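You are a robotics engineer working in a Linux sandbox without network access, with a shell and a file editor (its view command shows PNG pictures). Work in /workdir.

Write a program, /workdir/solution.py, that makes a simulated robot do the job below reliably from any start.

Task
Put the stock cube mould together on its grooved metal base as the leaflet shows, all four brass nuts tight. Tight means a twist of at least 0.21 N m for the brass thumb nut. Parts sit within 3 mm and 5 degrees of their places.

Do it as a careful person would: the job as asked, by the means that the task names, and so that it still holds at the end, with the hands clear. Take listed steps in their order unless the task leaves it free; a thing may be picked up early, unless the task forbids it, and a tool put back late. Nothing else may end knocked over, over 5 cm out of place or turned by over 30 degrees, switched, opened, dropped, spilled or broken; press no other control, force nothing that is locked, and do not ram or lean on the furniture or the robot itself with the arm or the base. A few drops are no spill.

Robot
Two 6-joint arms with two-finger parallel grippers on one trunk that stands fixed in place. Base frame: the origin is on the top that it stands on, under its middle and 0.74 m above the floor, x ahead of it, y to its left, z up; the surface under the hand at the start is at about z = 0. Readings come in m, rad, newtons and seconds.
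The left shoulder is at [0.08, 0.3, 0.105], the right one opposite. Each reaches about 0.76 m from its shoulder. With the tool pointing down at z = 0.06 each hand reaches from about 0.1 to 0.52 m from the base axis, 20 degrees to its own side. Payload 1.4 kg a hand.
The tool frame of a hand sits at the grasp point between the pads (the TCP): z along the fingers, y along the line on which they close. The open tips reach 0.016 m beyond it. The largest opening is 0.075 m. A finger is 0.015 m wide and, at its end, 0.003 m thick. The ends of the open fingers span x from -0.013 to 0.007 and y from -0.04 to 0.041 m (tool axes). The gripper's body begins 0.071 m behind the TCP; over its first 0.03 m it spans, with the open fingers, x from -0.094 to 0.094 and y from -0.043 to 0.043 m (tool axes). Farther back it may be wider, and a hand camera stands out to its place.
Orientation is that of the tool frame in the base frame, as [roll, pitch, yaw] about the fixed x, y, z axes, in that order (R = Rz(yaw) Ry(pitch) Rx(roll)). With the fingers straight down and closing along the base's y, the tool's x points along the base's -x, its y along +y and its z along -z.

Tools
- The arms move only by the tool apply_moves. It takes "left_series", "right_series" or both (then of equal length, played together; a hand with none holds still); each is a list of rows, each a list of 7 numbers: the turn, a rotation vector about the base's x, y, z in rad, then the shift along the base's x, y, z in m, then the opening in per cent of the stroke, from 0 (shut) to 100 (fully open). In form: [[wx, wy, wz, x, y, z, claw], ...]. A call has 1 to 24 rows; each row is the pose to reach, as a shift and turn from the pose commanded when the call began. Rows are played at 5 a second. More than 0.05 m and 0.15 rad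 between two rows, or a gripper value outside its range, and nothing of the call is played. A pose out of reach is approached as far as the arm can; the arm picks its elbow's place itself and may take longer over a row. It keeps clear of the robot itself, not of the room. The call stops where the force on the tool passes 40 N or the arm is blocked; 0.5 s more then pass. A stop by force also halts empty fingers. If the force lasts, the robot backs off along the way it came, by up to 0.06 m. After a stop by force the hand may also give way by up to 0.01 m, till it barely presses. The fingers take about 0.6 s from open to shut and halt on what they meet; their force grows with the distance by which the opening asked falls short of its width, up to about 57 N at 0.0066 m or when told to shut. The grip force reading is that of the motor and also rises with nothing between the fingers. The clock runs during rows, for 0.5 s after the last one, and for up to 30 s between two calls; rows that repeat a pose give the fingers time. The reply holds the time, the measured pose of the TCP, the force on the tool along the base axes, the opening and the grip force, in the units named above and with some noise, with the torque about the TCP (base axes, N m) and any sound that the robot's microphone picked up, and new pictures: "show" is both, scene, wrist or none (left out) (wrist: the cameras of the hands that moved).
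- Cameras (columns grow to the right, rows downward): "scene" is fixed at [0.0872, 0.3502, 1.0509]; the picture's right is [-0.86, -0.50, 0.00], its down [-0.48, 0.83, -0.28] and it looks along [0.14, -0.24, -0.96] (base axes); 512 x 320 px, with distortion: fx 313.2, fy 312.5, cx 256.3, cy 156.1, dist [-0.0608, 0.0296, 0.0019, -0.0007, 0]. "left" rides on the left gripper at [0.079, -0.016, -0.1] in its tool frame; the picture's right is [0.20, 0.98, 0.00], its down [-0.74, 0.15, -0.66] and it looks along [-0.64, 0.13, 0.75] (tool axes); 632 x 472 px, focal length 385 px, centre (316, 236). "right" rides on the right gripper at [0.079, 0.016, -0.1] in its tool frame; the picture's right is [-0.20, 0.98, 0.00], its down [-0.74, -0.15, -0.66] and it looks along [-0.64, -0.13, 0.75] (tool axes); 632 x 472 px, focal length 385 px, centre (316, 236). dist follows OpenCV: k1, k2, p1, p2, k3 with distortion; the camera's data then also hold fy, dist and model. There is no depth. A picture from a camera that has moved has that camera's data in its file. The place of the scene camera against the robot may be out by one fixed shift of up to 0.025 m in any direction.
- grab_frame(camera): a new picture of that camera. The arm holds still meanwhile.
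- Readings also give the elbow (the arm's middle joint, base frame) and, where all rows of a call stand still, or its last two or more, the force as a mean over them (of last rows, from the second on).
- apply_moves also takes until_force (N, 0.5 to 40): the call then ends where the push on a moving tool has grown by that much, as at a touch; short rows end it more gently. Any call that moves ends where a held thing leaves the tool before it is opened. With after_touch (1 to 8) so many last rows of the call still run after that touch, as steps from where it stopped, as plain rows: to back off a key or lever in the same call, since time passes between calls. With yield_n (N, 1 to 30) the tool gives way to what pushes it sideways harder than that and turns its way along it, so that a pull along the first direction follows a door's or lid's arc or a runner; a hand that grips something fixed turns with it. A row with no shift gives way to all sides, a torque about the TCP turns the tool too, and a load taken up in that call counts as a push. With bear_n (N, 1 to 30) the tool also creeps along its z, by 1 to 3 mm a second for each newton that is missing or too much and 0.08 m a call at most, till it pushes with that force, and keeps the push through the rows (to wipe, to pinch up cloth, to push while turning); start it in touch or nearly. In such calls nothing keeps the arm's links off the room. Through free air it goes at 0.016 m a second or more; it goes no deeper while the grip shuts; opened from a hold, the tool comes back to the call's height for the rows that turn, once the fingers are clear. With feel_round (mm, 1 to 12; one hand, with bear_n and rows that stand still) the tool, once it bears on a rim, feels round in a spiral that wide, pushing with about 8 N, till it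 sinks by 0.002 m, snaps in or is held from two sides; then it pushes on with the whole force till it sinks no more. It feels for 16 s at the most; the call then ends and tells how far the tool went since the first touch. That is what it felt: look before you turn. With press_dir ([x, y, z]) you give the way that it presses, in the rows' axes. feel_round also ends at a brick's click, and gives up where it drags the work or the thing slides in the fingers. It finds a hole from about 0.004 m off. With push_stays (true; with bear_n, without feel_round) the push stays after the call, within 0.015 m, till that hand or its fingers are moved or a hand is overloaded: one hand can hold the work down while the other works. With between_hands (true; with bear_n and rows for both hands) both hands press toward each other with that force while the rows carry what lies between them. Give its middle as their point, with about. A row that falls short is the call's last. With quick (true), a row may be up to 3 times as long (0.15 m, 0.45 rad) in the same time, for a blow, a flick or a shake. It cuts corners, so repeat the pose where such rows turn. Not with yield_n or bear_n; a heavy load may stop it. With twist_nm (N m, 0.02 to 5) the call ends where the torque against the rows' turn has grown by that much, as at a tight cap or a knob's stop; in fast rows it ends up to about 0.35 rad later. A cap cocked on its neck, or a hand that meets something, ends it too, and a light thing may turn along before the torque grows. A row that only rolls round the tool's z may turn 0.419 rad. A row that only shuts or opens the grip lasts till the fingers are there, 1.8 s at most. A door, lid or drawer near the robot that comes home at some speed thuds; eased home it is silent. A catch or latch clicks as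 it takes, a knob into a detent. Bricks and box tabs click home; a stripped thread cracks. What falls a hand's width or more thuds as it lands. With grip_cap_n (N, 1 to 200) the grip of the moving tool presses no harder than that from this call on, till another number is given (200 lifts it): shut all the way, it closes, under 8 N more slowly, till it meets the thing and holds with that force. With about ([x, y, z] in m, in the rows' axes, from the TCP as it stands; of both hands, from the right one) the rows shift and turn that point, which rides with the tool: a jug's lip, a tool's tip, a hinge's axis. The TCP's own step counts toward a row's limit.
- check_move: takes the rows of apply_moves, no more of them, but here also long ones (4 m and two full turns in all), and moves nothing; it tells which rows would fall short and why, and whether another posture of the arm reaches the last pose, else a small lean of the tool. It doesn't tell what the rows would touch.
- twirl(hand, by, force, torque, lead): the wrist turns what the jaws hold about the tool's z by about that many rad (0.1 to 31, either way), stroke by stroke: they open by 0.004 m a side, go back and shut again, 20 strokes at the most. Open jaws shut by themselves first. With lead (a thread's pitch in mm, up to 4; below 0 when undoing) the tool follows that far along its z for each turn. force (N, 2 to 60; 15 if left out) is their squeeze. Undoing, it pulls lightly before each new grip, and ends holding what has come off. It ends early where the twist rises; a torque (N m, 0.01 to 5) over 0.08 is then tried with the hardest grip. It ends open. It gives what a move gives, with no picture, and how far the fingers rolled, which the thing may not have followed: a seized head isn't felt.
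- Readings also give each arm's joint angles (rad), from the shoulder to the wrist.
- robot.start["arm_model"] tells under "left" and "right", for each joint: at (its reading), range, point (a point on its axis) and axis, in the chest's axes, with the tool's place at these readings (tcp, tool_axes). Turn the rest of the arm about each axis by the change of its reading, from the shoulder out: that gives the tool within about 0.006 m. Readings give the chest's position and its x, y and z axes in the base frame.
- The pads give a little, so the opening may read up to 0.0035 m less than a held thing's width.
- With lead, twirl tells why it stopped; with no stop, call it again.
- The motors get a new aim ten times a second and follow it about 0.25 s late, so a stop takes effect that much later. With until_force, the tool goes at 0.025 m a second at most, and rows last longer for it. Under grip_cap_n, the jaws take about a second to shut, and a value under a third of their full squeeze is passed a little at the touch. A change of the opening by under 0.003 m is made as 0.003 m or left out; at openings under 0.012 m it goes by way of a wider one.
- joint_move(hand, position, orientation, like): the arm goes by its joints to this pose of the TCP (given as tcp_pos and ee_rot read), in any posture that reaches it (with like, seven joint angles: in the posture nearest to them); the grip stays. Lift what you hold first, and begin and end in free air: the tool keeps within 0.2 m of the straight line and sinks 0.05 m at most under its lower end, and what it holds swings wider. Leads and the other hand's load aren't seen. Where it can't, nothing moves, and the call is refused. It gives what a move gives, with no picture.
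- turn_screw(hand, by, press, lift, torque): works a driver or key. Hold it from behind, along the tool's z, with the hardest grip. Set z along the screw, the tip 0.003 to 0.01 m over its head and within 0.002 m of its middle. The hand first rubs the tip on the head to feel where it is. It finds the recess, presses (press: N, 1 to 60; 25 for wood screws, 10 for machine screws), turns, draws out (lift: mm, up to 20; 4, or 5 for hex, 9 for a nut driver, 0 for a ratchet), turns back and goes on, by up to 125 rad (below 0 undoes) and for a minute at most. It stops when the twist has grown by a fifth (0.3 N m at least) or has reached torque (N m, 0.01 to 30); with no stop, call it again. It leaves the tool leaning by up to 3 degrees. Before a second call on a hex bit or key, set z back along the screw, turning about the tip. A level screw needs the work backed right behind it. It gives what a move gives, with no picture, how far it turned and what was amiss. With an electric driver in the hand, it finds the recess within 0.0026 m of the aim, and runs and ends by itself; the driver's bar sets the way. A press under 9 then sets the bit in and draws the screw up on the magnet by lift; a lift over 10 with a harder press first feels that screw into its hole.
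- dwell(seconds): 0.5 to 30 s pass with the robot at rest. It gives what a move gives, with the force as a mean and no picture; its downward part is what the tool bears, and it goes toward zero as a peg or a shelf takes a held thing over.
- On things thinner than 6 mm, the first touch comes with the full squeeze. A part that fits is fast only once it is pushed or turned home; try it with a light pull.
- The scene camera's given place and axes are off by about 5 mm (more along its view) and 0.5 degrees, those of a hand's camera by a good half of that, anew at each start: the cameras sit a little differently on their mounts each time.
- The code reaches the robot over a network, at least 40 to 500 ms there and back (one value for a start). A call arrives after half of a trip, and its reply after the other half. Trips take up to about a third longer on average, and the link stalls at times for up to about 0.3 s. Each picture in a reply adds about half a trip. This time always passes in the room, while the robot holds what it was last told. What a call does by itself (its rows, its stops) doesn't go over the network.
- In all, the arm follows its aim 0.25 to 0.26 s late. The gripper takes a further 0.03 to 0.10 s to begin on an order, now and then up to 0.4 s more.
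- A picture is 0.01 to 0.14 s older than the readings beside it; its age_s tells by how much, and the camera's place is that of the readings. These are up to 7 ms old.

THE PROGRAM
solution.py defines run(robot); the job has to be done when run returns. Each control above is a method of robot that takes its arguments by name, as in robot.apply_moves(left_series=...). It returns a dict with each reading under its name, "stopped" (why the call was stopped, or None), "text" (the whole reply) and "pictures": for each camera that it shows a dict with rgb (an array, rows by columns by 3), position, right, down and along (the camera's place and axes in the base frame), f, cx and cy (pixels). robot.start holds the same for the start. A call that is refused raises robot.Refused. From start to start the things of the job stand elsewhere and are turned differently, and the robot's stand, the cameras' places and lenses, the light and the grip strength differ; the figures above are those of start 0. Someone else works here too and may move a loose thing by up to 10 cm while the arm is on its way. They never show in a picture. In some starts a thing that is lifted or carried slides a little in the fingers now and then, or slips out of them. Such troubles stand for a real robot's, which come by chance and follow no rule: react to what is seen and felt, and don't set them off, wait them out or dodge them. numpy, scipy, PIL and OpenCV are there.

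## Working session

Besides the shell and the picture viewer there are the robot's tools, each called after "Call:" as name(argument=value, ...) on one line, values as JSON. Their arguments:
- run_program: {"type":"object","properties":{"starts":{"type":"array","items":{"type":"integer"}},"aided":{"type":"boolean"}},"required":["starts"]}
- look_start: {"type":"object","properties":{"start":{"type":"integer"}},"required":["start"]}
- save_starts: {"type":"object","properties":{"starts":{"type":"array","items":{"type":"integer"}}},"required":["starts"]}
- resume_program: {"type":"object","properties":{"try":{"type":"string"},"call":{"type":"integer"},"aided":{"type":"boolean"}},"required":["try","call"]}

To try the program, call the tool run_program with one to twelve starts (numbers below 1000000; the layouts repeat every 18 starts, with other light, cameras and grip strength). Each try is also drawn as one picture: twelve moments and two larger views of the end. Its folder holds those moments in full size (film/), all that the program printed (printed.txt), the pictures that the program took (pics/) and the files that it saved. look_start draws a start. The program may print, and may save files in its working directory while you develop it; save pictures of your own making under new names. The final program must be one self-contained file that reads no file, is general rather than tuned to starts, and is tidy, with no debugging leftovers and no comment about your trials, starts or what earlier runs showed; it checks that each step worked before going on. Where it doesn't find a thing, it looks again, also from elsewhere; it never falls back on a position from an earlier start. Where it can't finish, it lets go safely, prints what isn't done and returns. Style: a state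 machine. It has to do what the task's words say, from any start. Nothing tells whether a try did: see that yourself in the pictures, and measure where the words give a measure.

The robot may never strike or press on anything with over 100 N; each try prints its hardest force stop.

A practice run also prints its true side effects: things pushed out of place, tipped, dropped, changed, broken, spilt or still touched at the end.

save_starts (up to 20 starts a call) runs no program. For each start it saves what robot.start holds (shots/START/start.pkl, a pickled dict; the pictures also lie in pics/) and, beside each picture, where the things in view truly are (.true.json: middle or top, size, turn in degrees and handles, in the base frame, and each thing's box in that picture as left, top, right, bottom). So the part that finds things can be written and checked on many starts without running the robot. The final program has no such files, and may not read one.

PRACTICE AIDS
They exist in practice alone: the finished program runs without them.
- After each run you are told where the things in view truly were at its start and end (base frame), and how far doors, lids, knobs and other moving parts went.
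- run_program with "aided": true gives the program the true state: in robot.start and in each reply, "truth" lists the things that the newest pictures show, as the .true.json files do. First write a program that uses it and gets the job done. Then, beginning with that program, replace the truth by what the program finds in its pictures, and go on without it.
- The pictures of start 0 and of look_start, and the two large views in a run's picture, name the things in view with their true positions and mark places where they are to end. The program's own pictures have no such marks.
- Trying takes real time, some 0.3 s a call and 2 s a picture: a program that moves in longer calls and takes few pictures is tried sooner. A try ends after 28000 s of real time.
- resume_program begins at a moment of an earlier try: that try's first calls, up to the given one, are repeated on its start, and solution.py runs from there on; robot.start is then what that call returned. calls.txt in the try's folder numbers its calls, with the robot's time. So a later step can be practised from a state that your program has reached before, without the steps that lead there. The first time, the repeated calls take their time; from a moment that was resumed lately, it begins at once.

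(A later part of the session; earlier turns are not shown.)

```bash
cd /workdir && cat src/30_belief.py; cat dev/mk.sh dev/lg.sh dev/drop.py
```

```text
# ----------------------------------------------------------------------------------------------
# What the robot believes: a tree of frames whose errors share one Kalman filter
# ----------------------------------------------------------------------------------------------

STATES = 256


def spread(shift, angle):
    """Standard deviations of a pose, from those of its shifts (m) and turns (rad)."""
    return np.r_[np.broadcast_to(shift, 3), np.broadcast_to(angle, 3)]


def lying(shift, yaw):
    return spread((shift, shift, 0.0001), (0.0005, 0.0005, yaw))


class Frame:
    """A camera or a part, placed relative to its parent (None is the base frame)."""

    def __init__(self, belief, kind=None):
        self.belief, self.kind, self.shape = belief, kind, SHAPES.get(kind)
        self.states = belief.enrol(self, 6)
        self.parent, self.local, self.seat = None, None, None

    def put(self, parent, local, deviation):
        self.parent, self.local = parent, local
        self.belief.reset(self.states, deviation)

    def loosen(self, deviation):
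        self.belief.covariance[self.states, self.states] += np.diag(deviation ** 2)

    def nudge(self, change):
        if self.local is not None:
            self.local = self.local @ step(change)

    def save(self):
        return self.local

    def restore(self, local):
        self.local = local

    def pose(self):
        return self.local if self.parent is None else self.parent.pose() @ self.local

    def sensitivity(self):
        """The twist (base frame) that each of the filter's states gives this frame."""
        twists = np.zeros((6, STATES)) if self.parent is None else self.parent.sensitivity()
        twists[:, self.states] = adjoint(self.pose())
        return twists

    def root(self):
        """The rack or base that a part is in, or else the part itself."""
        return self.parent if isinstance(self.parent, Frame) else self

    def on_table(self):
        """Whether a part is known to rest on the table, right way up."""
        return self.parent is None and self.local is not None and tilt_of(self.local) < 0.1 and self.local[2, 3] < 0.004


class Match:
    """How well a part's model agreed with a picture."""

    def __init__(self, points=0.0, edges=0.0):
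        self.points, self.edges = points, edges

    @staticmethod
    def of(matches):
        points = sum(match.points for match in matches)
        return Match(points, sum(match.points * match.edges for match in matches) / max(points, 1e-6))

    def share(self):
        return self.edges * self.points / (self.points + 8)

    def evidence(self):
        return self.points * (self.edges - 0.45)

    def good(self, share=0.5, points=12):
        return self.points >= points and self.edges >= share


class Belief:
    def __init__(self):
        self.covariance = np.zeros((STATES, STATES))
        self.members, self.used = [], 0
        self.parts, self.matches = [], {}
        self.random = np.random.default_rng(0)

    def enrol(self, member, count):
        self.used += count
        states = slice(self.used - count, self.used)
        self.members.append((member, states))
        return states

    def part(self, kind):
        self.parts.append(Frame(self, kind))
        return self.parts[-1]

    def known(self, *kinds):
        return [part for part in self.parts if part.root().local is not None and (not kinds or part.kind in kinds)]

    def family(self, part):
        return [other for other in self.parts if other.root() is part.root()]

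    def reset(self, states, deviation):
        self.covariance[states, :] = self.covariance[:, states] = 0
        self.covariance[states, states] = np.diag(np.asarray(deviation) ** 2)

    def nudge(self, change):
        for member, states in self.members:
            member.nudge(change[states])

    def doubt(self, frame, other):
        """Standard deviations of a frame's pose (in its own axes) as seen from another frame."""
        twists = adjoint(inverse(frame.pose())) @ (frame.sensitivity() - other.sensitivity())
        return np.sqrt(np.maximum(np.diag(twists @ self.covariance @ twists.T), 0))

    def unhidden(self, points, eye):
        """Which points (base frame) no known part hides from the eye."""
        clear = np.ones(len(points), bool)
        for part in self.known():
            into = inverse(part.pose())
            local, origin = apply(into, points), apply(into, eye)
            ray = local - origin
            low, high = part.shape.solids[:, 0].min(0), part.shape.solids[:, 1].max(0)
            with np.errstate(divide="ignore", invalid="ignore"):
                one, two = (low - origin) / ray, (high - origin) / ray
            enter = np.minimum(one, two).max(1)
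            near = np.flatnonzero(clear & (np.maximum(one, two).min(1) > enter) & (enter < 1))
            clear[near] = ~part.shape.hides(local[near], origin)
        return clear

    def save(self):
        return [member.save() for member, _ in self.members], self.covariance.copy()

    def restore(self, saved):
        for (member, _), mean in zip(self.members, saved[0]):
            member.restore(mean)
        self.covariance = saved[1].copy()

    def settle_on(self, options, attempt, least=0.0):
        """Attempts each option from the present belief. Keeps what came of the best, if its merit is over the least."""
        before = self.save()
        best = (least, before)
        for option in options:
            if (merit := attempt(option)) > best[0]:
                best = (merit, self.save())
            self.restore(before)
        self.restore(best[1])
        return best[0] > least

    def learn(self, picture, camera, parts):
        """Fits the parts to a picture and updates the filter; gives their matches."""
        fit = Fit(self, picture, camera, parts, np.zeros(STATES))
        guess = fit.search() if fit.reach > 3 else fit.best_of([fit.origin, *fit.swarm(fit.origin)])
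        change = fit.gain @ guess
        self.nudge(change)
        fit = Fit(self, picture, camera, parts, -change)
        guess, information, matches = fit.refine(fit.origin, (3, 2, 2, 2))
        self.nudge(fit.gain @ guess - change)
        self.covariance -= fit.gain @ (np.eye(len(guess)) - np.linalg.inv(information)) @ fit.gain.T
        self.covariance = (self.covariance + self.covariance.T) / 2
        return dict(zip(parts, matches))

    def observe(self, picture, camera, parts, need, doubts=(), may_hide=None):
        """Learns from a picture if each group of parts in need agrees with it; gives their matches, or None.

        While they agree poorly, each of the doubts (frames with added deviations) is tried in turn.
        """
        before, best = self.save(), None
        for count, doubt in enumerate(({}, *doubts)):
            self.restore(before)
            for frame, deviation in doubt.items():
                frame.loosen(deviation)
            matches = self.learn(picture, camera, parts)
            groups = [Match.of([matches[part] for part in group]) for group in need]
            merit = np.mean([match.share() for match in [Match.of(matches.values()), *groups]])
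            if best is None or merit > best[0] + 0.025:
                best, self.matches = (merit, groups, self.save()), matches
            if all(match.good(0.68 if count else 0.8, 0) or match.points < 8 for match in best[1]):
                break
        agreed = all(match.good() or may_hide in group and match.points < 45 for group, match in zip(need, best[1]))
        self.restore(best[2] if agreed else before)
        return best[1] if agreed else None


class Fit:
    """The fit of some parts to one picture.

    Its unknowns are a vector with a standard normal prior, which basis turns into a twist of each
    part relative to the camera, and gain into a change of the filter's states.
    """

    def __init__(self, belief, picture, camera, parts, mean):
        self.belief, self.picture, self.parts = belief, picture, parts
        self.eye = camera.pose()
        own = camera.sensitivity()
        self.world = [part.pose() for part in parts]
        self.seen = [inverse(self.eye) @ T for T in self.world]
        twists = np.vstack([adjoint(inverse(T)) @ (part.sensitivity() - own) for T, part in zip(self.world, parts)])
        values, vectors = np.linalg.eigh(twists @ belief.covariance @ twists.T)
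        values, vectors = np.sqrt(values[values > 1e-11]), vectors[:, values > 1e-11]
        self.basis = (vectors * values).reshape(len(parts), 6, -1)
        self.gain = belief.covariance @ twists.T @ (vectors / values)
        self.offset = (twists @ mean).reshape(-1, 6)
        self.origin = -(vectors / values).T @ self.offset.ravel()
        rows = [part.shape.facing(inverse(M)[:3, 3]) for part, M in zip(parts, self.seen)]
        self.owner = np.concatenate([np.full(len(r), k) for k, r in enumerate(rows)])
        self.rows = np.vstack(rows)
        points, directions = self.placed(np.array(self.world))
        clear = belief.unhidden(points, self.eye[:3, 3])
        points, directions = self.placed(np.array(self.seen))
        pixels, self.normals, length = picture.project(points, directions)
        size = np.array([picture.width, picture.height])
        keep = clear & (points[:, 2] > 0.03) & (length > 0.15) & (np.abs(pixels - size / 2) < size / 2 + 60).all(1)
        self.rows, self.owner, self.normals = self.rows[keep], self.owner[keep], self.normals[keep]
        self.reach, self.stride = 0.0, 1 + len(self.rows) // 350
        if keep.any():
            slopes = self.slopes(np.array(self.seen), points[keep], self.normals, slice(None))
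            self.reach = np.percentile(np.linalg.norm(slopes, axis=1), 80)

    def poses(self, guess):
        return np.array([M @ step(twist) for M, twist in zip(self.seen, self.offset + self.basis @ guess)])

    def placed(self, poses, some=slice(None)):
        T, rows = poses[self.owner[some]], self.rows[some]
        return (np.einsum("nij,nj->ni", T[:, :3, :3], rows[:, :3]) + T[:, :3, 3],
                np.einsum("nij,nj->ni", T[:, :3, :3], rows[:, 3:6]))

    def slopes(self, poses, points, normals, some):
        """How far each unknown moves each edge point across its edge, in pixels."""
        pull = np.c_[normals, -(normals * points[:, :2]).sum(1) / points[:, 2]] * self.picture.focal[0] / points[:, 2:]
        pull = np.einsum("nij,ni->nj", poses[self.owner[some], :3, :3], pull)
        twist = np.c_[pull, np.cross(self.rows[some, :3], pull)]
        return np.einsum("ni,nij->nj", twist, self.basis[self.owner[some]])

    def refine(self, guess, reaches, stride=1):
        """Pulls the model onto the nearest edges; gives the unknowns, their information and the matches."""
        information, matches = np.eye(len(guess)), [Match() for _ in self.parts]
        for reach in reaches:
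            poses = self.poses(guess)
            some = np.arange(0, len(self.rows), stride)
            points, directions = self.placed(poses, some)
            pixels, normals, _ = self.picture.project(points, directions)
            free = self.picture.lookup(self.picture.free, pixels) > 0
            if free.sum() < 6:
                break
            some, points, pixels, normals = some[free], points[free], pixels[free], normals[free]
            offset, clarity = self.picture.snap(pixels, normals, reach)
            slopes = self.slopes(poses, points, normals, some)
            weight = self.rows[some, 12] * clarity ** 2 / (1 + (offset / (0.35 * reach + 0.2)) ** 2) ** 2
            count = np.bincount(self.owner[some], self.rows[some, 12], len(self.parts))
            # The errors along one part's edges go together, so many points count for little more than some.
            weight *= stride / (1.0 + 0.5 * reach) ** 2 / (1 + stride * count[self.owner[some]] / 150)
            information = np.eye(len(guess)) + slopes.T @ (slopes * weight[:, None])
            guess = guess + np.linalg.solve(information, slopes.T @ (weight * offset) - guess)
            hits = np.bincount(self.owner[some], self.rows[some, 12] * clarity * np.exp(-0.5 * offset ** 2), len(self.parts))
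            matches = [Match(stride * n, h / max(n, 1e-6)) for n, h in zip(count, hits)]
        return guess, information, matches

    def swarm(self, centre, count=250):
        """Lets many guesses round one slide onto edges at once, in a linear model; gives the best different ends."""
        poses, some = self.poses(centre), np.arange(0, len(self.rows), self.stride)
        points, directions = self.placed(poses, some)
        pixels, normals, _ = self.picture.project(points, directions)
        free = self.picture.lookup(self.picture.free, pixels) > 0
        if free.sum() < 6:
            return []
        some, reach = some[free], int(np.clip(3.5 * self.reach, 8, 40))
        offsets, clarities = self.picture.nearest(pixels[free], normals[free], reach)
        slopes = self.slopes(poses, points[free], normals[free], some)
        axes = np.linalg.svd(slopes, full_matrices=False)[2][:14]
        slopes, middle, size = slopes @ axes.T, axes @ centre, len(axes)
        products = (slopes[:, :, None] * slopes[:, None]).reshape(len(some), -1)
        scatter = self.belief.random.uniform(0.05, 0.6, (count, 1)) * reach / max(self.reach, 2.5)
        moves = scatter * self.belief.random.normal(size=(count, size))
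        for width in np.geomspace(reach / 2.5, 1.5, 10):
            shifts = moves @ slopes.T
            at = np.arange(len(some)), np.clip(2 * (shifts + reach) + 0.5, 0, 4 * reach).astype(int)
            gaps, clarity = offsets[at] - shifts, clarities[at] * self.rows[some, 12]
            weight = clarity / (1 + (gaps / width) ** 2) ** 2 / width ** 2
            moves += np.linalg.solve(np.eye(size) + (weight @ products).reshape(-1, size, size),
                                     ((weight * gaps) @ slopes - middle - moves)[..., None])[..., 0]
        merit = (clarity * np.exp(-0.4 * gaps ** 2)).sum(1) / self.rows[some, 12].sum() - 0.001 * ((middle + moves) ** 2).sum(1)
        ends = []
        while len(ends) < 3 and merit.max() > 0:
            ends.append(centre + moves[merit.argmax()] @ axes)
            merit[np.abs(shifts - shifts[merit.argmax()]).mean(1) < 0.7] = 0
        return ends

    def best_of(self, starts):
        """Refines each start; gives the end that lies best on the picture's edges."""
        ends = []
        for start in starts:
            guess, _, matches = self.refine(start, (5, 3, 2, 2), self.stride)
            ends.append((Match.of(matches).share() - 0.002 * guess @ guess, guess))
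        return max(ends, key=lambda end: end[0])[1]

    def spots(self):
        """Points on and round the parts that lie on the table, with the colours they should show."""
        owners, points, colours = [], [], []
        for k, part in enumerate(self.parts):
            if part.on_table():
                length, width, height = part.shape.size
                angle = np.arange(24) * np.pi / 12
                ring = np.c_[np.cos(angle), np.sin(angle)]
                if part.kind != "nut":
                    ring /= np.abs(ring).max(1, keepdims=True)
                half = np.array([length, width]) / 2
                spots = np.r_[np.c_[ring * (half - min(0.005, width / 3)), np.full(24, height)], np.c_[ring * (half + 0.008), np.zeros(24)]]
                clear = self.belief.unhidden(apply(self.world[k], spots), self.eye[:3, 3])
                owners += [k] * clear.sum()
                points += list(spots[clear])
                colours += list(np.repeat([part.shape.colour, TABLE], 24)[clear])
        return np.array(owners, int), np.reshape(points, (-1, 3)), np.array(colours, int)

    def pixels_of(self, guesses, owners, points):
        """The pixels of some points of the parts, for each of many guesses."""
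        pixels = np.zeros((len(guesses), len(points), 2))
        for k in np.unique(owners):
            twists = self.offset[k] + guesses @ self.basis[k].T
            moved = points[owners == k] @ Rotation.from_rotvec(twists[:, 3:]).as_matrix().transpose(0, 2, 1) + twists[:, None, :3]
            pixels[:, owners == k] = self.picture.pixels(apply(self.seen[k], moved))
        return pixels

    def search(self):
        """Tries many guesses from the prior, then refines the most promising ones."""
        picture, random = self.picture, self.belief.random
        count = np.bincount(self.owner)[self.owner]
        chance = self.rows[:, 12] / np.sqrt(count)
        some = random.choice(len(self.rows), min(200, len(self.rows)), False, chance / chance.sum())
        angles, spots = np.arctan2(self.normals[some, 1], self.normals[some, 0]), self.spots()

        def colour_merit(guesses):
            if not len(spots[0]):
                return np.zeros(len(guesses))
            shares = picture.lookup(picture.colours(), self.pixels_of(guesses, *spots[:2])).astype(float)
            right = np.take_along_axis(shares, spots[2][None, :, None], 2)[..., 0]
            return right.sum(1) / (shares.sum((1, 2)) + 3)

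        def merit(guesses, width):
            pixels = self.pixels_of(guesses, self.owner[some], self.rows[some, :3])
            free = picture.lookup(picture.free, pixels)
            hits = picture.hits(picture.edge_maps(), pixels, angles, width) * free
            return hits.sum(1) / (free.sum(1) + 12) + 0.6 * colour_merit(guesses) - 0.002 * (guesses ** 2).sum(1)

        guesses = random.normal(size=(800, len(self.origin))) * random.uniform(0.2, 1.5, (800, 1))
        for width, scatter in ((max(4.0, self.reach / 3), 0.35), (max(3.0, self.reach / 6), 0.15)):
            best = guesses[np.argsort(-merit(guesses, width))[:30]]
            guesses = np.r_[best, np.repeat(best, 16, 0) + random.normal(size=(480, len(self.origin))) * scatter]
        starts = np.r_[guesses[np.argsort(-merit(guesses, 3.0))[[0, 1, 3, 8, 20, 50]]], [self.origin]]
        ends = np.array([self.refine(guess, (10, 7, 5, 3, 3), self.stride)[0] for guess in starts])
        ends = ends[np.argsort(-merit(ends, 1.5))]
        return self.best_of([*ends[:2], *self.swarm(ends[0])])
#!/bin/bash
# usage: mk.sh 'stop expression' [checkpoint file] ; writes the dev solution.py
cd /workdir; python3 dev/build.py
R=None; [ -n "$2" ] && R="'/workdir/runs/$2'"
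cat > solution.py <<F
import sys; sys.path.insert(0,'/workdir/dev')
import dbg
def run(robot): dbg.main(robot,resume=$R,stop=lambda j:$1)
F
#!/bin/bash
# lg.sh run from to [pattern]
awk -v a=$2 -v b=$3 '{n=substr($1,2)+0} n>=a&&n<=b' /workdir/runs/$1/dbg.txt | grep -v LAST | grep "${4:-.}" | sed 's/TRUTH \[[^]]*\]//; s/  */ /g; s/array//g; s/\[ /[/g' | cut -c1-${W:-170}
"""Development: lets parts fall on purpose."""
import dbg, core
from dbg import *
from lay import layout
class D: left={}; rnd=None; at=None; count=collections.Counter(); times={}
_follow=Hand.follow
def follow(s,path,claws=None,pushes=None,**k):
    j=G.job; caller=sys._getframe(1).f_code.co_name
    if not(s.held and j.state=='carry' and D.at==caller): return _follow(s,path,claws,pushes,**k)
    D.at=None; r=D.rnd; n=r.integers(len(path)//3,len(path))+1; path=list(path[:n]); claws=[s.claw]*n
    if caller=='swing' and s.pose_at(path[-1])[2,3]>0.1 and s.held.kind in('nut','bar'):
        T=s.pose_at(path[-1])
        for _ in range(20):
            with contextlib.suppress(OutOfReach):
                path.append(s.posture(raised(T,.02)@pose(turn(EX*r.uniform(-1,1)),0))); claws.append(0); break
    claws[-1]=min(100,100*(s.grip.width+0.012)/STROKE); log('INJECT',name(s.held),caller,n)
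    _follow(s,path,claws); raise Setback('a held thing left the tool')
Hand.follow=follow
_carry=Job.carry
def carry(s):
    p=s.plan.part; D.at=None
    if D.count[p]<D.times.get(p.kind,0) and s.plan.target.seat: D.count[p]+=1; D.at='trace' if D.rnd.random()<.25 else 'swing'
    return _carry(s)
Job.carry=carry
_give=Job.give_up
def give_up(s):
    b=s.bench; log('ABANDON'); print('ABANDON',s.kind)
    bad=[p for p in b.things[s.kind] if p.seat is None and not p.on_table()]
    if b.held() or not bad: return _give(s)
    for p in bad: b.things[s.kind].remove(p); b.belief.parts.remove(p); LEAFLET[s.kind][:]=[x for x in LEAFLET[s.kind] if x is not b.open_seats(s.kind)[-1].local]
    for h in b.unparked: b.retreat(h)
    return 'progress'
Job.give_up=give_up
def main(robot,modes,limit):
    c=[t['centre'] for t in robot.start['truth'] if t['name']=='mould base'][0]
    i=min(range(18),key=lambda i:np.linalg.norm(layout(i)['mould base'][0][:2,3]-c[:2])); mode=modes[i]
    D.rnd=np.random.default_rng(int(robot.start['pictures']['scene']['rgb'].sum())); dbg.LIMIT=limit; core.PATIENCE=6
    if mode=='slats': D.times={'long slat':1,'cross slat':1}
    if mode=='cross': D.times={'cross slat':1,'lid':1}
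    if mode=='rest':
        D.times={'lid':1,'bar':1,'nut':1}; del LEAFLET['long slat'],LEAFLET['cross slat']
        for k in('lid','bar'): LEAFLET[k][:]=[raised(T,-0.021) for T in LEAFLET[k]]; GATES[k]+=0.021
    if mode=='nuts':
        D.times={'nut':2}
        for k in list(LEAFLET)[:-1]: del LEAFLET[k]
    print(i,mode); dbg.main(robot,stop=lambda j:j.state=='screw')
```

```bash
cd /workdir && cat dev/dbg.py dev/ed.py; ls runs | tail -30; df -h /workdir | tail -1
```

```text
"""Development wrapper round Job: logging, overlays, checkpoints."""
from dv import *
import core, os, pickle, time, sys, traceback
from rec import Rec
np.set_printoptions(precision=1,suppress=True,linewidth=220)
mm=lambda v:np.asarray(v)*1000
class G: job=None; f=None; off=0; ov=True; stop=None; t0=time.time()
def log(*a):
    print(f'[{G.job.robot._n-1+G.off}]',*a,file=G.f); G.f.flush()
def name(p): return f'{p.kind}#{p.belief.parts.index(p)}' if p in p.belief.parts else 'fingers'
def truth(part,reply):
    ts=[u for u in reply.get('truth') or [] if part.kind.split()[0] in u['name'] and part.kind.split()[-1] in u['name']]
    if not ts or part.root().local is None: return ''
    c=apply(part.pose(),EZ*part.shape.size[2]/2); t=min(ts,key=lambda u:np.linalg.norm(np.array(u['centre'])-c))
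    if np.linalg.norm(np.array(t['centre'])-c)>0.04: return ''
    b=[u for u in reply['truth'] if u['name']=='mould base']
    if b: G.base=flat(*b[0]['centre'][:2],0,np.radians(b[0]['yaw']))
    r=mm(apply(inverse(G.base),t['centre'])) if hasattr(G,'base') else ''
    return f"TRUTH {t['centre']} inbase {r} yaw {t['yaw']} tilt {t['tilt']} {t['foot_top_z']}"
_learn=Belief.learn
def learn(s,picture,camera,parts):
    m=_learn(s,picture,camera,parts); G.ms.append(m); return m
Belief.learn=learn
_obs=Belief.observe
def observe(s,picture,camera,parts,need,*a,**k):
    G.ms=[]; t=time.time(); r=_obs(s,picture,camera,parts,need,*a,**k); h=camera.parent
    txt=' | '.join(' '.join('%s%d:%.2f'%(g[0].kind[0] if g[0].kind else 'f',*(lambda x:(x.points,x.edges))(Match.of([m[p] for p in g]))) for g in need) for m in G.ms)
    log('   obs',h.side[0],'OK' if r else 'FAIL',txt,f'{time.time()-t:.1f}s','F',h.force,'op',round(h.opening*1000,1))
    if G.ov:
        n=G.job.robot._n-1+G.off; cv2.imwrite(f'ov/{n:04d}.jpg',overlay(s,picture,camera,parts,scale=1.5)[:580])
    j=G.job
    if r:
        poor=[f'{name(p)}:{m.points:.0f}:{m.edges:.2f}' for p,m in s.matches.items() if m.points>25 and m.edges<0.6]
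        if poor: log('      POOR',*poor)
    if h.held and j.fitting is not None and j.state in('carry','fit'):
        log('      rel',mm(twist_of(inverse(where(j.fitting.target))@h.held.pose())),truth(h.held,h.reply))
    return r
Belief.observe=observe
def wrapm(cls,n,after):
    f=getattr(cls,n)
    def g(s,*a,**k):
        t=time.time(); r=f(s,*a,**k); after(s,r,time.time()-t,*a,**k); return r
    setattr(cls,n,g)
wrapm(Bench,'swing',lambda s,r,t,h,goal,*a:log('  travel',h.side,mm(h.miss(goal))))
wrapm(Hand,'go',lambda s,r,t,goal,*a,**k:log('  go',mm(s.miss(goal)),'F',s.force))
wrapm(Hand,'settle',lambda s,r,t,goal,*a,**k:r and log('  settle',r,mm(s.miss(goal))))
wrapm(Hand,'open_to',lambda s,r,t,w,*a,**k:log('  open',w,'->',s.opening,s.grip_force,'F',s.force,'T',mm(s.torque)))
def traced(s,r,t,poses,**k):
    if 'pushes' in k or 'speed' in k or k.get('touch'): log('  trace' if 'pushes' in k else '  step',mm(s.miss(poses[-1])),'F',s.force,'T',mm(s.torque),truth(s.held,s.reply) if s.held else '',r or '')
wrapm(Hand,'trace',traced)
wrapm(Planner,'plan',lambda s,r,t,*a:log('PLAN',r and (float(round(r.cost,2)),r.hand.side,name(r.part),'tilt',float(round(r.grip.tilt,2)),mm(r.grip.tips[:3,3]),'seat' if r.target.seat else 'RELAY','SIDE'*(r.grip in SIDE_GRIPS[r.part.kind]),'MEET'*(r.meeting is not None),mm(r.target.local[:3,3])),f'{t:.1f}s'))
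wrapm(Planner,'strokes',lambda s,r,t,*a:log('STROKES',r[0].side,'tilt',round(r[1].tilt,2),'span',round(np.ptp(r[2]),2),f'{t:.1f}s'))
wrapm(Fitting,'inspect',lambda s,r,t:log('INSPECT',name(s.part),mm(twist_of(inverse(s.target.local)@G.last_local.get(s.part,s.part.local))),truth(s.part,s.hand.reply)))
wrapm(Screwing,'twist',lambda s,r,t:log('  TWIST',s.nut.belief.parts.index(s.nut),G.job.rounds[s.nut],round(1000*r),round(1000*s.hand.torque[2])))
wrapm(Bench,'confirm',lambda s,r,t,v,kind,place:log('  confirm',kind,mm(place[:2,3]),[mm(p.local[:2,3]) for p in s.things[kind] if p.local is not None]))
G.last_local={}
_recount=Bench.recount
def recount(s,p,h,rack):
    G.ms=[]; r=_recount(s,p,h,rack); log('  recount',*['%d:%.2f'%(m.points,m.edges) for m in (Match.of(x.values()) for x in G.ms)],'->','%.2f'%r.edges); return r
Bench.recount=recount
_sight=Bench.sight
def sight(s,hand,*a,**k):
    r=_sight(s,hand,*a,**k)
    for p in k.get('alone',()):
        G.last_local[p]=p.local
        if G.job.state=='screw': log('      nut',mm(p.local[:3,3]),truth(p,hand.reply))
    return r
Bench.sight=sight
def checkpoint(j):
    r=j.robot; holders=[j,j.bench,*j.bench.hands]; keep=[h.reply for h in j.bench.hands]; tr=getattr(j,'trouble',None); j.trouble=None
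    for o in holders: o.robot=None
    pics=[h.picture for h in j.bench.hands]
    for h in j.bench.hands: h.reply=h.picture=None
    pickle.dump(j,open(f'ck/{r._n-1+G.off:04d}.pkl','wb'))
    for o in holders: o.robot=r
    for h,k,p in zip(j.bench.hands,keep,pics): h.reply=k; h.picture=p
    j.trouble=tr
_hunt=Bench.hunt
def describe(part,T):
    return f"mid {mm(apply(T,EZ*part.shape.size[2]/2))} x {T[:3,0]*100} z {T[:3,2]*100}"
def hunt(s,views,part,place):
    t=time.time(); so=s.belief.settle_on; mo=Hunt.merit_of
    def merit_of(h,T): G.merit=mo(h,T); return G.merit
    def settle_on(options,attempt,least=0.0):
        def a(o):
            G.ms=[]; m=attempt(o); ms=[x[part] for x in G.ms[-len(views):]]
            log('     cand %.2f'%m,'merit %.2f'%G.merit,*['%d:%.2f'%(x.points,x.edges) for x in ms],describe(part,part.local)); return m
        return so(options,a,least)
    s.belief.settle_on=settle_on; Hunt.merit_of=merit_of
    try: _hunt(s,views,part,place)
    finally: del s.belief.settle_on; Hunt.merit_of=mo
    found=part.local is not None
    log('HUNT',name(part),mm(place[:2,3]),f'{time.time()-t:.0f}s',found and (describe(part,part.pose()),part.parent and part.parent.kind,bool(part.on_table()),truth(part,views[-1].hand.reply)))
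    if G.ov:
        keep=s.belief.save(); qs=[h.q for h in s.hands]; ims=[]
        for v in views:
            v.hand.recall(v.q); ps=s.in_view(v.hand)
            if ps: _learn(s.belief,v.picture,v.hand.camera,ps)
            ims.append(overlay(s.belief,v.picture,v.hand.camera,[part] if found else [],scale=1.5)[:580])
        sheet(ims,3,f'ov/hunt{G.job.robot._n-1+G.off:04d}.jpg'); s.belief.restore(keep)
        for h,q in zip(s.hands,qs): h.q=q
Bench.hunt=hunt
wrapm(Bench,'forget',lambda s,r,t,part:log('FORGET',name(part),mm(s.last_seen[part][:3,3])))
class Stop(Exception): pass
LIMIT=9000
def stated(n):
    f=getattr(Job,n)
    def g(s):
        log('STATE',n,f'{time.time()-G.t0:.0f}s')
        if n not in('recover','progress','choose'): checkpoint(s)
        if n in('recover','give_up'): log('LAST',[h.reply['text'][-300:] for h in s.bench.hands if h in s.bench.unparked])
        if G.stop and G.stop(s) or time.time()-G.t0>LIMIT: raise Stop()
        try: return f(s)
        except (Setback,s.robot.Refused) as e: log('SETBACK',e); raise
    setattr(Job,n,g)
for n in [n for n,f in vars(Job).items() if callable(f) and f.__code__.co_argcount==1 and n not in('run','at_hand')]: stated(n)
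def begin(robot,resume=None,stop=None,ov=True):
    for d in ('ov','ck'): os.makedirs(d,exist_ok=True)
    G.f=open('dbg.txt','w'); G.stop=stop; G.ov=ov; r=Rec(robot)
    if resume:
        j=pickle.load(open(resume,'rb')); G.off=int(os.path.basename(resume)[:4])
        for o in [j,j.bench,*j.bench.hands]: o.robot=r
        for h in j.bench.hands: h.reply=robot.start
        for p in j.bench.belief.parts: p.shape=SHAPES[p.kind]
    else: j=Job(r)
    G.job=j; return j
def main(robot,**k):
    j=begin(robot,**k)
    try: j.run()
    except Stop: print('stopped by dev')
    except Exception: log('CRASH',traceback.format_exc()); print('CRASH',traceback.format_exc()[-200:])
def sub(f,a,b,n=1):
    f='/workdir/'+f; s=open(f).read(); assert s.count(a)>=1,(f,a); assert n==0 or s.count(a)==n,(f,a,s.count(a)); open(f,'w').write(s.replace(a,b))

def cut(f,a,b,new):
    f='/workdir/'+f; s=open(f).read(); i=s.index(a); j=s.index(b,i) if b else len(s); open(f,'w').write(s[:i]+new+s[j:])
019_start4
019_start5
020_start10
020_start11
020_start12
020_start2
020_start4
020_start5
020_start6
020_start7
020_start8
020_start9
022_start13
022_start16
022_start22
022_start26
023_start8
024_start8
025_start108
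025_start109
025_start110
025_start111
025_start112
025_start113
025_start114
025_start115
025_start119
025_start121
025_start122
025_start123
/dev/vda        252G  5.8G   76G   8% /
```

```bash
cd /workdir && W=230 dev/lg.sh 025_start114 338 366 | grep -v cand; echo; W=230 dev/lg.sh 025_start114 228 258 | grep -v cand
```

```text
[339] travel left [-3.3 4.7 -1. -220.1 27.5 -2.4]
[341] travel right [1.3 -1.5 -2.9 -10.6 6.5 -12.4]
[342] obs r OK c459:0.88 c98:0.78 | c461:0.88 c98:0.77 1.2s F [0.4 1.2 0.1] op 17.1
[342] POOR cross slat#12:198:0.35
[342] recount 459:0.88 508:0.65 418:0.68 -> 0.88
[343] go [-1.1 3. -0.3 3.7 -4.3 3.3] F [2. 2.9 0.3]
[344] obs r OK c569:0.87 c100:0.74 | c567:0.87 c98:0.74 1.0s F [1.4 2.3 0.4] op 17.1
[344] POOR cross slat#12:202:0.26
[345] settle 1 [-1.3 1.5 0.4 3.4 2.5 7.1]
[346] obs r OK c575:0.87 c105:0.74 | c574:0.87 c105:0.72 1.7s F [1.5 1.2 0.2] op 17.1
[346] POOR cross slat#12:202:0.28
[347] go [1.1 -0.7 -2.2 0.9 4.3 -0.6] F [2. 2.6 -0.6]
[348] obs r OK c612:0.86 c115:0.80 0.8s F [3.1 2.6 0.2] op 17.1
[348] POOR cross slat#12:202:0.38
[349] open 0 -> 0.0039 51.3 F [2.1 1.9 1. ] T [-30. 20. 20.]
[349] STATE carry 1565s
[350] go [1.4 1.3 6.2 9. -7.9 -1.5] F [-3.4 -6.5 -2.2]
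[351] obs r OK c83:0.81 0.6s F [-2.7 -3.2 -1.9] op 3.9
[351] POOR cross slat#12:202:0.32
[351] rel [69.9 332.9 21.2 -4.6 6.3 77.6] inbase [-256.8 70.5 55. ] yaw 5.0 tilt 1 [0.04, 0.07]
[351] INJECT cross slat#14 swing 7
[352] SETBACK a held thing left the tool
[352] STATE recover 1572s
[353] open 0 -> 0.0 38.8 F [2.6 2.2 0.8] T [-30. 40. -50.]
[353] FORGET cross slat#14 [481.4 -69.8 139.3]
[355] open 0.014 -> 0.0141 0.0 F [0.8 1.2 0.1] T [-50. 0. -20.]
[355] STATE choose 1576s
[355] STATE consider 1576s
[355] PLAN (2.69, 'right', 'cross slat#12', 'tilt', 0.6, ([-2., 0., 19.]), 'seat', '', '', ([-75., 0., 20.])) 1.5s
[355] STATE pick 1578s
[356] travel right [16.7 -11.5 -34.5 -40.2 44.3 -35.9]
[357] obs r OK c100:0.09 | c101:0.10 | c102:0.64 | c104:0.44 0.7s F [-11.3 -0.5 7.5] op 16.8
[358] go [3.1 -27.4 -84.1 -98.2 98.6 -65.2] F [-21.6 0.1 22.5]
[359] obs r FAIL c84:0.21 | c90:0.27 | c94:0.28 | c54:0.33 1.3s F [-20.2 -0.4 22.2] op 16.5
[359] SETBACK the cross slat isn't where it was
[359] STATE recover 1587s
[359] FORGET cross slat#12 [652.2 -137.1 13.1]
[359] STATE choose 1587s
[359] STATE consider 1587s
[359] PLAN (3.08, 'right', 'cross slat#15', 'tilt', 0.6, ([-2., 0., 19.]), 'seat', '', '', ([-75., 0., 20.])) 0.4s
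[359] STATE pick 1587s
[360] SETBACK right arm: stopped in row 8 (right hand): the force on the tool passed its limit at 84 N (the readings are from after the stop); the commanded pose is now the measured one
[360] STATE recover 1592s
[361] go [1.6 -0.4 2.4 -4.4 -7.5 -5.7] F [-3.4 -1.2 -0.2]
[361] STATE choose 1593s
[361] STATE consider 1593s
[361] PLAN (3.25, 'right', 'cross slat#15', 'tilt', 0.6, ([-2., 0., 19.]), 'seat', '', '', ([-75., 0., 20.])) 0.6s
[361] STATE pick 1594s
[362] travel right [-2.7 1.4 -3.5 -75.7 62.3 10.3]
[363] obs r OK c373:0.89 c90:0.91 1.4s F [0.9 1.4 1.1] op 17.1
[363] POOR cross slat#13:81:0.50
[363] recount 374:0.90 401:0.63 326:0.63 -> 0.90
[364] go [1.4 4.7 3.3 17.7 -10.6 0.1] F [-2.3 -3.4 -0.6]
[365] obs r OK c498:0.87 c85:0.85 1.2s F [-2.1 -3.3 -0.8] op 17.1
[365] POOR cross slat#13:91:0.55
[366] settle 1 [-0.2 0.7 1.6 8.8 -6.9 -3.1]

[228] obs r OK l102:0.93 2.7s F [1. 1.1 1.1] op 48.9
[228] POOR cross rack#2:101:0.57 long rack#3:67:0.57 long slat#11:78:0.31
[229] go [-6. 0.1 -12.3 5.7 31.5 -4.1] F [1. 2.3 9.7]
[230] obs r OK l98:0.90 1.3s F [1.7 1.7 9. ] op 48.9
[230] POOR long slat#11:65:0.30 long slat#12:107:0.37
[233] settle 3 [-5.1 -0.5 -11.5 7.5 37.7 -5.9]
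[234] obs r OK l96:0.91 1.0s F [0.2 1.3 19.7] op 48.9
[234] POOR long slat#11:65:0.33 long slat#12:106:0.35
[237] settle 3 [-4.7 0.2 -5.6 16.5 23.6 -5.5]
[238] go [-5.3 0.4 -17.9 15.7 30.1 -5.8] F [-1.5 1.1 35.5]
[239] obs r OK l94:0.44 | l93:0.87 1.7s F [-2.3 1.6 35.2] op 48.9
[239] POOR long slat#11:68:0.32 long slat#12:112:0.19
[240] SETBACK right arm: stopped in row 1 (right hand): the force on the tool passed its limit at 42 N (the readings are from after the stop); the commanded pose is now the measured one
[240] STATE recover 1168s
[241] go [1.4 -1.9 9.9 -4. -17.1 -3.3] F [0.6 0.4 0.1]
[241] STATE choose 1168s
[241] STATE consider 1168s
[241] PLAN (4.31, 'right', 'long slat#10', 'tilt', 0.0, ([60., 2., 18.]), 'RELAY', 'SIDE', '', ([0., 15., 7.])) 20.8s
[241] STATE pick 1189s
[243] travel right [0.1 -0.4 6.3 -0.6 16.7 1.2]
[244] obs r OK l108:0.94 0.6s F [-0.8 0.1 1.6] op 48.9
[244] POOR long slat#11:51:0.12 long slat#12:71:0.54
[245] go [-9.4 -0.3 -12.5 -4.2 48. 3.5] F [0.6 0.1 7.5]
[246] obs r OK l113:0.88 1.6s F [0.3 0.7 8.7] op 48.9
[246] POOR long slat#11:46:0.14 long slat#12:95:0.48
[249] settle 3 [-9. -1. -10.3 -27.3 58.2 12.5]
[250] obs r OK l133:0.83 0.6s F [-2.2 -1.6 19.5] op 48.9
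[250] POOR long slat#11:60:0.11 long slat#12:88:0.38
[253] settle 3 [-8.1 -0.7 -4.6 -2.4 33.5 12.4]
[254] SETBACK right arm: stopped in row 1 (right hand): the force on the tool passed its limit at 43 N (the readings are from after the stop); the commanded pose is now the measured one
[254] STATE recover 1218s
[255] go [7.9 1.1 12. 8.4 -51.8 -0.8] F [0.1 -1.3 -1.5]
[255] STATE choose 1220s
[255] STATE consider 1220s
[255] PLAN (5.81, 'right', 'long slat#10', 'tilt', 0.0, ([-60., 2., 18.]), 'RELAY', 'SIDE', '', ([0., 15., 7.])) 12.5s
[255] STATE pick 1232s
[257] travel right [-1.7 3.2 -2.7 -6.9 -4.2 -8.3]
[258] obs r OK l104:0.93 1.4s F [0.8 1.6 0.9] op 48.9
[258] POOR cross rack#2:98:0.59 long rack#3:65:0.58 long slat#11:89:0.29 long slat#12:114:0.40
```

```bash
cd /workdir && grep -h "SETBACK" runs/025_start*/dbg.txt | sed 's/^\[[0-9]*\] //; s/[0-9.]\+/N/g' | cut -c1-150 | sort | uniq -c | sort -rn | head -40; ls runs/025_start114; sed -n '355,364p' runs/025_start114/calls.txt | cut -c1-300
```

```text
     80 SETBACK a held thing left the tool
     12 SETBACK the long slat isn't where it was
     10 SETBACK the lid doesn't go home
     10 SETBACK right arm: stopped in row N (right hand): the force on the tool passed its limit at N N (the readings are from after the stop); the commanded 
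      9 SETBACK right arm: row N (row N: joint N at its end (N is at the shoulder); short by N m and N rad)
      9 SETBACK left arm: stopped in row N (left hand): the force on the tool passed its limit at N N (the readings are from after the stop); the commanded po
      8 SETBACK no way was found to bring a long slat to its place
      7 SETBACK the left arm can't reach [N N N]
      7 SETBACK the cross slat isn't where it was
      7 SETBACK no way was found to bring a cross slat to its place
      6 SETBACK a base is still missing
      5 SETBACK no way was found to bring a nut to its place
      4 SETBACK the nut isn't where it was
      3 SETBACK the lid isn't where it was
      3 SETBACK the fingers didn't close on the cross slat as they should
      3 SETBACK the cross slat doesn't go home
      3 SETBACK right arm: stopped in row N (right hand): the force on the tool changed by as much as was asked; the commanded pose now lies on the row's line
      2 SETBACK the fingers didn't close on the long slat as they should
      2 SETBACK the base isn't where it was
      2 SETBACK right arm: stopped in row N (right hand): the held thing left the tool; the commanded pose is now the measured one
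      1 SETBACK left arm: stopped in row N (left hand): the held thing left the tool; the commanded pose is now the measured one
      1 SETBACK left arm: stopped in row N (left hand): the arm was blocked (forearm on something outside); the commanded pose is now the measured one
calls.txt
ck
dbg.txt
film.png
im
ov
printed.txt
solution.py
355 950.7 s apply_moves
356 953.5 s apply_moves
357 954.3 s apply_moves
358 956.6 s apply_moves
359 957.4 s apply_moves
360 960.9 s apply_moves
361 961.9 s apply_moves
362 964.8 s apply_moves
363 965.6 s apply_moves
364 967.8 s apply_moves
```

```bash
cd /workdir && cat > dev/ms.py <<'E'
import re,glob,sys,numpy as np
np.set_printoptions(precision=1,suppress=True,linewidth=200)
rows={}
for f in sum([glob.glob(f'runs/{g}/dbg.txt') for g in sys.argv[1:]],[]):
    st=''
    for l in open(f):
        m=re.match(r'\[(\d+)\] STATE (\w+)',l)
        if m: st=m[2]
        m=re.match(r'\[(\d+)\]\s+(go|travel|settle)[^\[]*\[([^\]]*)\](?: F \[([^\]]*)\])?',l)
        if m:
            v=np.array(m[3].split(),float); F=np.array(m[4].split(),float) if m[4] else np.zeros(3)
            rows.setdefault((m[2],st),[]).append((np.linalg.norm(v[:3]),v[2],np.linalg.norm(F),F[2],f.split('/')[1],m[1]))
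for k,r in sorted(rows.items()):
    a=np.array([x[:4] for x in r]); r.sort(reverse=True)
    print(k,len(r),'norm',np.percentile(a[:,0],[50,90,99,100]),'z',np.percentile(a[:,1],[0,1,99,100]),'F',np.percentile(a[:,2],[50,99,100]),'Fz',np.percentile(a[:,3],[99,100]),[(x[4][1:3]+x[4][9:],x[5],round(x[0])) for x in r[:3]])
E
python3 dev/ms.py '020_*' '022_*'
```

```text
('go', 'carry') 68 norm [2.1 3.7 7.1 9.2] z [-3.7 -3.6  6.5  7.6] F [2.5 9.5 9.6] Fz [-0.   0.6] [('2213', '537', 9), ('2216', '434', 6), ('2226', '280', 5)]
('go', 'clear') 4 norm [1.6 4.2 5.1 5.2] z [-0.4 -0.4  4.1  4.2] F [3.4 5.  5. ] Fz [0.3 0.4] [('2226', '743', 5), ('2222', '1098', 2), ('2216', '1156', 1)]
('go', 'fit') 122 norm [1.9 3.6 6.8 7.9] z [-6.6 -5.2  5.   6.2] F [2.6 8.1 9.1] Fz [2.5 2.9] [('2216', '298', 8), ('2222', '192', 7), ('2216', '366', 7)]
('go', 'pick') 485 norm [ 1.6  4.1  8.8 13.1] z [-13.   -7.1   5.7  11. ] F [1.9 7.9 9.2] Fz [2.6 6.3] [('2216', '223', 13), ('206', '268', 11), ('205', '299', 9)]
('go', 'place') 338 norm [ 1.9  4.   8.1 11.9] z [-10.4  -6.7   4.9   5.8] F [ 2.3  7.8 13.9] Fz [ 3.  13.4] [('204', '188', 12), ('202', '416', 10), ('2011', '384', 9)]
('go', 'recover') 42 norm [ 2.9  6.4 43.9 47.9] z [-6.5 -6.4 31.7 38.2] F [3.1 8.2 8.5] Fz [4.3 5.5] [('207', '218', 48), ('2216', '234', 38), ('204', '216', 33)]
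('go', 'release') 69 norm [1.8 6.  7.5 7.8] z [-7.  -6.9  2.5  2.6] F [2.8 6.7 7.6] Fz [-0.   0.6] [('2226', '408', 8), ('2216', '132', 7), ('2222', '101', 7)]
('go', 'screw') 56 norm [1.7 4.2 7.2 9.5] z [-3.3 -2.6  6.8  8.9] F [2.4 6.8 7.1] Fz [2.5 2.6] [('2012', '654', 9), ('2222', '1016', 5), ('209', '712', 5)]
('go', 'tighten') 22 norm [1.7 4.6 5.7 5.8] z [-5.8 -5.4  4.3  4.3] F [1.7 5.1 5.2] Fz [1.7 1.7] [('2011', '1001', 6), ('202', '880', 5), ('209', '977', 5)]
('settle', 'fit') 91 norm [1.3 2.6 3.6 3.7] z [-3.4 -3.   3.1  3.1] F [0. 0. 0.] Fz [0. 0.] [('2226', '530', 4), ('2216', '505', 4), ('2216', '614', 3)]
('settle', 'pick') 117 norm [ 1.6  2.7  8.8 10.8] z [-10.2  -7.8   3.5   4.3] F [0. 0. 0.] Fz [0. 0.] [('2216', '227', 11), ('2216', '231', 10), ('207', '138', 5)]
('settle', 'place') 253 norm [ 1.2  2.1  8.8 19. ] z [-8.  -6.   4.3 15.3] F [0. 0. 0.] Fz [0. 0.] [('204', '208', 19), ('204', '212', 10), ('204', '192', 9)]
('settle', 'screw') 51 norm [1.4 2.1 2.4 2.5] z [-2.1 -1.9  2.   2.1] F [0. 0. 0.] Fz [0. 0.] [('2222', '672', 2), ('2012', '677', 2), ('2213', '877', 2)]
('settle', 'tighten') 13 norm [1.3 1.5 1.7 1.7] z [-1.  -1.   0.7  0.8] F [0. 0. 0.] Fz [0. 0.] [('2012', '1005', 2), ('2011', '1004', 2), ('202', '892', 2)]
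('travel', 'carry') 76 norm [ 2.6  4.8  8.1 11.2] z [-6.3 -5.8  6.3 10.7] F [0. 0. 0.] Fz [0. 0.] [('2216', '400', 11), ('2216', '437', 7), ('2213', '557', 7)]
('travel', 'clear') 4 norm [3.2 4.7 4.8 4.9] z [-0.7 -0.7  3.5  3.6] F [0. 0. 0.] Fz [0. 0.] [('2226', '745', 5), ('2216', '1158', 4), ('2222', '1100', 2)]
('travel', 'finish') 5 norm [3.1 3.7 3.9 3.9] z [-3.  -2.9  1.5  1.5] F [0. 0. 0.] Fz [0. 0.] [('209', '1053', 4), ('202', '954', 3), ('206', '993', 3)]
('travel', 'give_up') 3 norm [ 2.3  9.8 11.5 11.7] z [-0.7 -0.7  0.3  0.3] F [0. 0. 0.] Fz [0. 0.] [('205', '343', 12), ('204', '452', 2), ('207', '677', 2)]
('travel', 'inspect') 9 norm [3.4 5.8 9.3 9.7] z [-9.5 -9.1  1.5  1.6] F [0. 0. 0.] Fz [0. 0.] [('2011', '385', 10), ('209', '321', 5), ('206', '434', 5)]
('travel', 'pick') 237 norm [ 2.5  4.9  7.8 50.9] z [-9.5 -7.   5.6 46.8] F [0. 0. 0.] Fz [0. 0.] [('2216', '239', 51), ('2226', '683', 10), ('206', '397', 8)]
('travel', 'place') 132 norm [2.1 4.3 7.  7.8] z [-7.8 -6.2  5.3  5.7] F [0. 0. 0.] Fz [0. 0.] [('204', '153', 8), ('209', '310', 7), ('206', '270', 7)]
('travel', 'recover') 3 norm [1.8 2.1 2.1 2.1] z [-1.1 -1.1  1.8  1.8] F [0. 0. 0.] Fz [0. 0.] [('2222', '488', 2), ('2222', '486', 2), ('2222', '484', 1)]
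('travel', 'screw') 72 norm [2.8 5.  6.1 7.3] z [-6.3 -5.8  3.8  4.4] F [0. 0. 0.] Fz [0. 0.] [('2012', '652', 7), ('206', '594', 6), ('2213', '640', 6)]
('travel', 'search') 146 norm [2.  4.5 6.8 7.5] z [-6.6 -5.7  5.   6.8] F [0. 0. 0.] Fz [0. 0.] [('204', '388', 7), ('204', '384', 7), ('2226', '578', 7)]
('travel', 'survey') 226 norm [1.9 3.6 5.1 7.3] z [-4.2 -2.7  3.3  5. ] F [0. 0. 0.] Fz [0. 0.] [('2226', '28', 7), ('2010', '20', 5), ('2010', '18', 5)]
('travel', 'tighten') 24 norm [1.8 4.2 5.4 5.4] z [-3.  -2.9  4.7  5.1] F [0. 0. 0.] Fz [0. 0.] [('2011', '999', 5), ('2012', '1000', 5), ('2012', '971', 4)]
```

```bash
cd /workdir && grep -h "joint . at its end" runs/025_start*/dbg.txt | grep SETBACK | cut -c1-200; W=200 dev/lg.sh 025_start108 0 2000 | grep -n -B12 -A25 "joint 4 at its end" | grep -v "cand\|POOR" | head -70; grep LAST runs/025_start108/dbg.txt | tail -3 | cut -c1-700
```

```text
[550] SETBACK right arm: row 13 (row 13: joint 4 at its end (1 is at the shoulder); short by 0.011 m and 0.017 rad)
[552] SETBACK right arm: row 1 (row 1: joint 4 at its end (1 is at the shoulder); short by 0.005 m and 0.017 rad)
[554] SETBACK right arm: row 1 (row 1: joint 4 at its end (1 is at the shoulder); short by 0.005 m and 0.017 rad)
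[556] SETBACK right arm: row 1 (row 1: joint 4 at its end (1 is at the shoulder); short by 0.005 m and 0.017 rad)
[558] SETBACK right arm: row 1 (row 1: joint 4 at its end (1 is at the shoulder); short by 0.005 m and 0.017 rad)
[560] SETBACK right arm: row 1 (row 1: joint 4 at its end (1 is at the shoulder); short by 0.006 m and 0.017 rad)
[562] SETBACK right arm: row 1 (row 1: joint 4 at its end (1 is at the shoulder); short by 0.006 m and 0.017 rad)
[69] SETBACK right arm: row 19 (row 19: joint 4 at its end (1 is at the shoulder); short by 0.011 m and 0.052 rad)
[51] SETBACK right arm: row 5 (row 5: joint 4 at its end (1 is at the shoulder); short by 0.005 m and 0.052 rad)
889-[541] settle 3 [-3.5 -4.1 -3.3 -23. 19.9 -3. ]
890-[542] go [-4.3 -2.6 -5.7 -15.4 20.9 0.2] F [2.6 15.1 7.8]
891-[544] settle 2 [-4.8 -2. -0. -9.4 16.9 -1.2]
892-[545] step [-2.8 0.3 -3. -9.4 15.5 -3.9] F [2.5 14.2 3.3] T [410. -200. 270.] inbase [-3.7 -3.3 77. ] yaw -94.0 tilt 7 [0.047, 0.107] 
893-[546] obs r OK b53:0.44 l103:0.27 | b40:0.55 l103:0.80 | b76:0.34 l103:0.87 | b55:0.49 l103:0.27 | b43:0.80 l103:0.27 1.6s F [3.3 14.1 3.3] op 15.5
895-[546] rel [4.4 -0.1 20.8 -10.6 -111.1 10.9] inbase [-3.7 -3.3 77. ] yaw -94.0 tilt 7 [0.047, 0.107]
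896-[547] trace [-0.8 -0.3 9.1 -12.5 15.2 0.3] F [1.5 11.9 3.4] T [330. -270. 390.] inbase [-3.5 -5.3 78. ] yaw -94.0 tilt 7 [0.047, 0.108] 
897-[548] step [0.2 1.2 -1.8 -18.6 22.7 -0. ] F [-0.4 12.1 5. ] T [190. -240. 440.] inbase [-2.6 -5.2 78. ] yaw -94.0 tilt 8 [0.046, 0.111] 
898-[549] obs r OK b52:0.48 l103:0.29 | b44:0.59 l100:0.79 | b56:0.36 l99:0.87 | b49:0.45 l103:0.29 | b43:0.51 l103:0.29 2.3s F [2. 13.5 6.4] op 15.5
900-[549] rel [4.5 3.2 20.9 -24.8 -129.1 5.4] inbase [-2.6 -5.2 78. ] yaw -94.0 tilt 8 [0.046, 0.111]
901:[550] SETBACK right arm: row 13 (row 13: joint 4 at its end (1 is at the shoulder); short by 0.011 m and 0.017 rad)
902-[550] STATE recover 2152s
903-[551] open 0 -> 0.0155 56.9 F [4.1 14.3 4.9] T [400. -270. 420.]
904:[552] SETBACK right arm: row 1 (row 1: joint 4 at its end (1 is at the shoulder); short by 0.005 m and 0.017 rad)
905-[552] STATE recover 2156s
906-[553] open 0 -> 0.0155 56.9 F [2.4 12.1 2.5] T [440. -220. 480.]
907:[554] SETBACK right arm: row 1 (row 1: joint 4 at its end (1 is at the shoulder); short by 0.005 m and 0.017 rad)
908-[554] STATE recover 2160s
909-[555] open 0 -> 0.0155 57.2 F [2.8 14. 3.8] T [410. -270. 460.]
910:[556] SETBACK right arm: row 1 (row 1: joint 4 at its end (1 is at the shoulder); short by 0.005 m and 0.017 rad)
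911-[556] STATE recover 2164s
912-[557] open 0 -> 0.0155 57.1 F [4.2 15.6 4. ] T [420. -240. 490.]
913:[558] SETBACK right arm: row 1 (row 1: joint 4 at its end (1 is at the shoulder); short by 0.005 m and 0.017 rad)
914-[558] STATE recover 2168s
915-[559] open 0 -> 0.0155 56.7 F [3.9 16.7 4.6] T [520. -270. 480.]
916:[560] SETBACK right arm: row 1 (row 1: joint 4 at its end (1 is at the shoulder); short by 0.006 m and 0.017 rad)
917-[560] ABANDON
918-[560] STATE give_up 2172s
919-[561] open 0 -> 0.0155 57.0 F [5.5 15.7 3.3] T [490. -240. 510.]
920:[562] SETBACK right arm: row 1 (row 1: joint 4 at its end (1 is at the shoulder); short by 0.006 m and 0.017 rad)
921-[562] STATE set_down 2177s
922-[563] SETBACK right arm: stopped in row 6 (right hand): the force on the tool changed by as much as was asked; the commanded pose now lies on the row's line, as far along as the tool got
923-[563] STATE clear 2182s
924-[565] open 0.0295 -> 0.0296 0.0 F [-2.4 -3. -1. ] T [40. -10. 30.]
925-[566] go [1.7 2.4 2.9 18. -11.6 1.1] F [-3.2 -2.3 -2.4]
926-[568] travel right [0.2 -0. 3.8 234.6 32.3 4.9]
927-[568] STATE report 2190s
[556] LAST [", approached as far as the arm can: row 1 (row 1: joint 4 at its end (1 is at the shoulder); short by 0.005 m and 0.017 rad)\nright joints allow a turn about the tool's z of: [0.175, -1.571]\nchest position: [-0.0001, -0.0, 0.1052]\nchest axes: [[1.0, 0.0, 0.0001], [0.0, 1.0, 0.0], [-0.0001, 0.0, 1.0]]"]
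[558] LAST [", approached as far as the arm can: row 1 (row 1: joint 4 at its end (1 is at the shoulder); short by 0.005 m and 0.017 rad)\nright joints allow a turn about the tool's z of: [0.175, -1.571]\nchest position: [-0.0001, -0.0, 0.1052]\nchest axes: [[1.0, 0.0, 0.0001], [0.0, 1.0, 0.0], [-0.0001, 0.0, 1.0]]"]
[560] LAST [", approached as far as the arm can: row 1 (row 1: joint 4 at its end (1 is at the shoulder); short by 0.006 m and 0.017 rad)\nright joints allow a turn about the tool's z of: [0.175, -1.571]\nchest position: [-0.0001, -0.0, 0.1052]\nchest axes: [[1.0, 0.0, 0.0001], [0.0, 1.0, 0.0], [-0.0001, 0.0, 1.0]]"]
```

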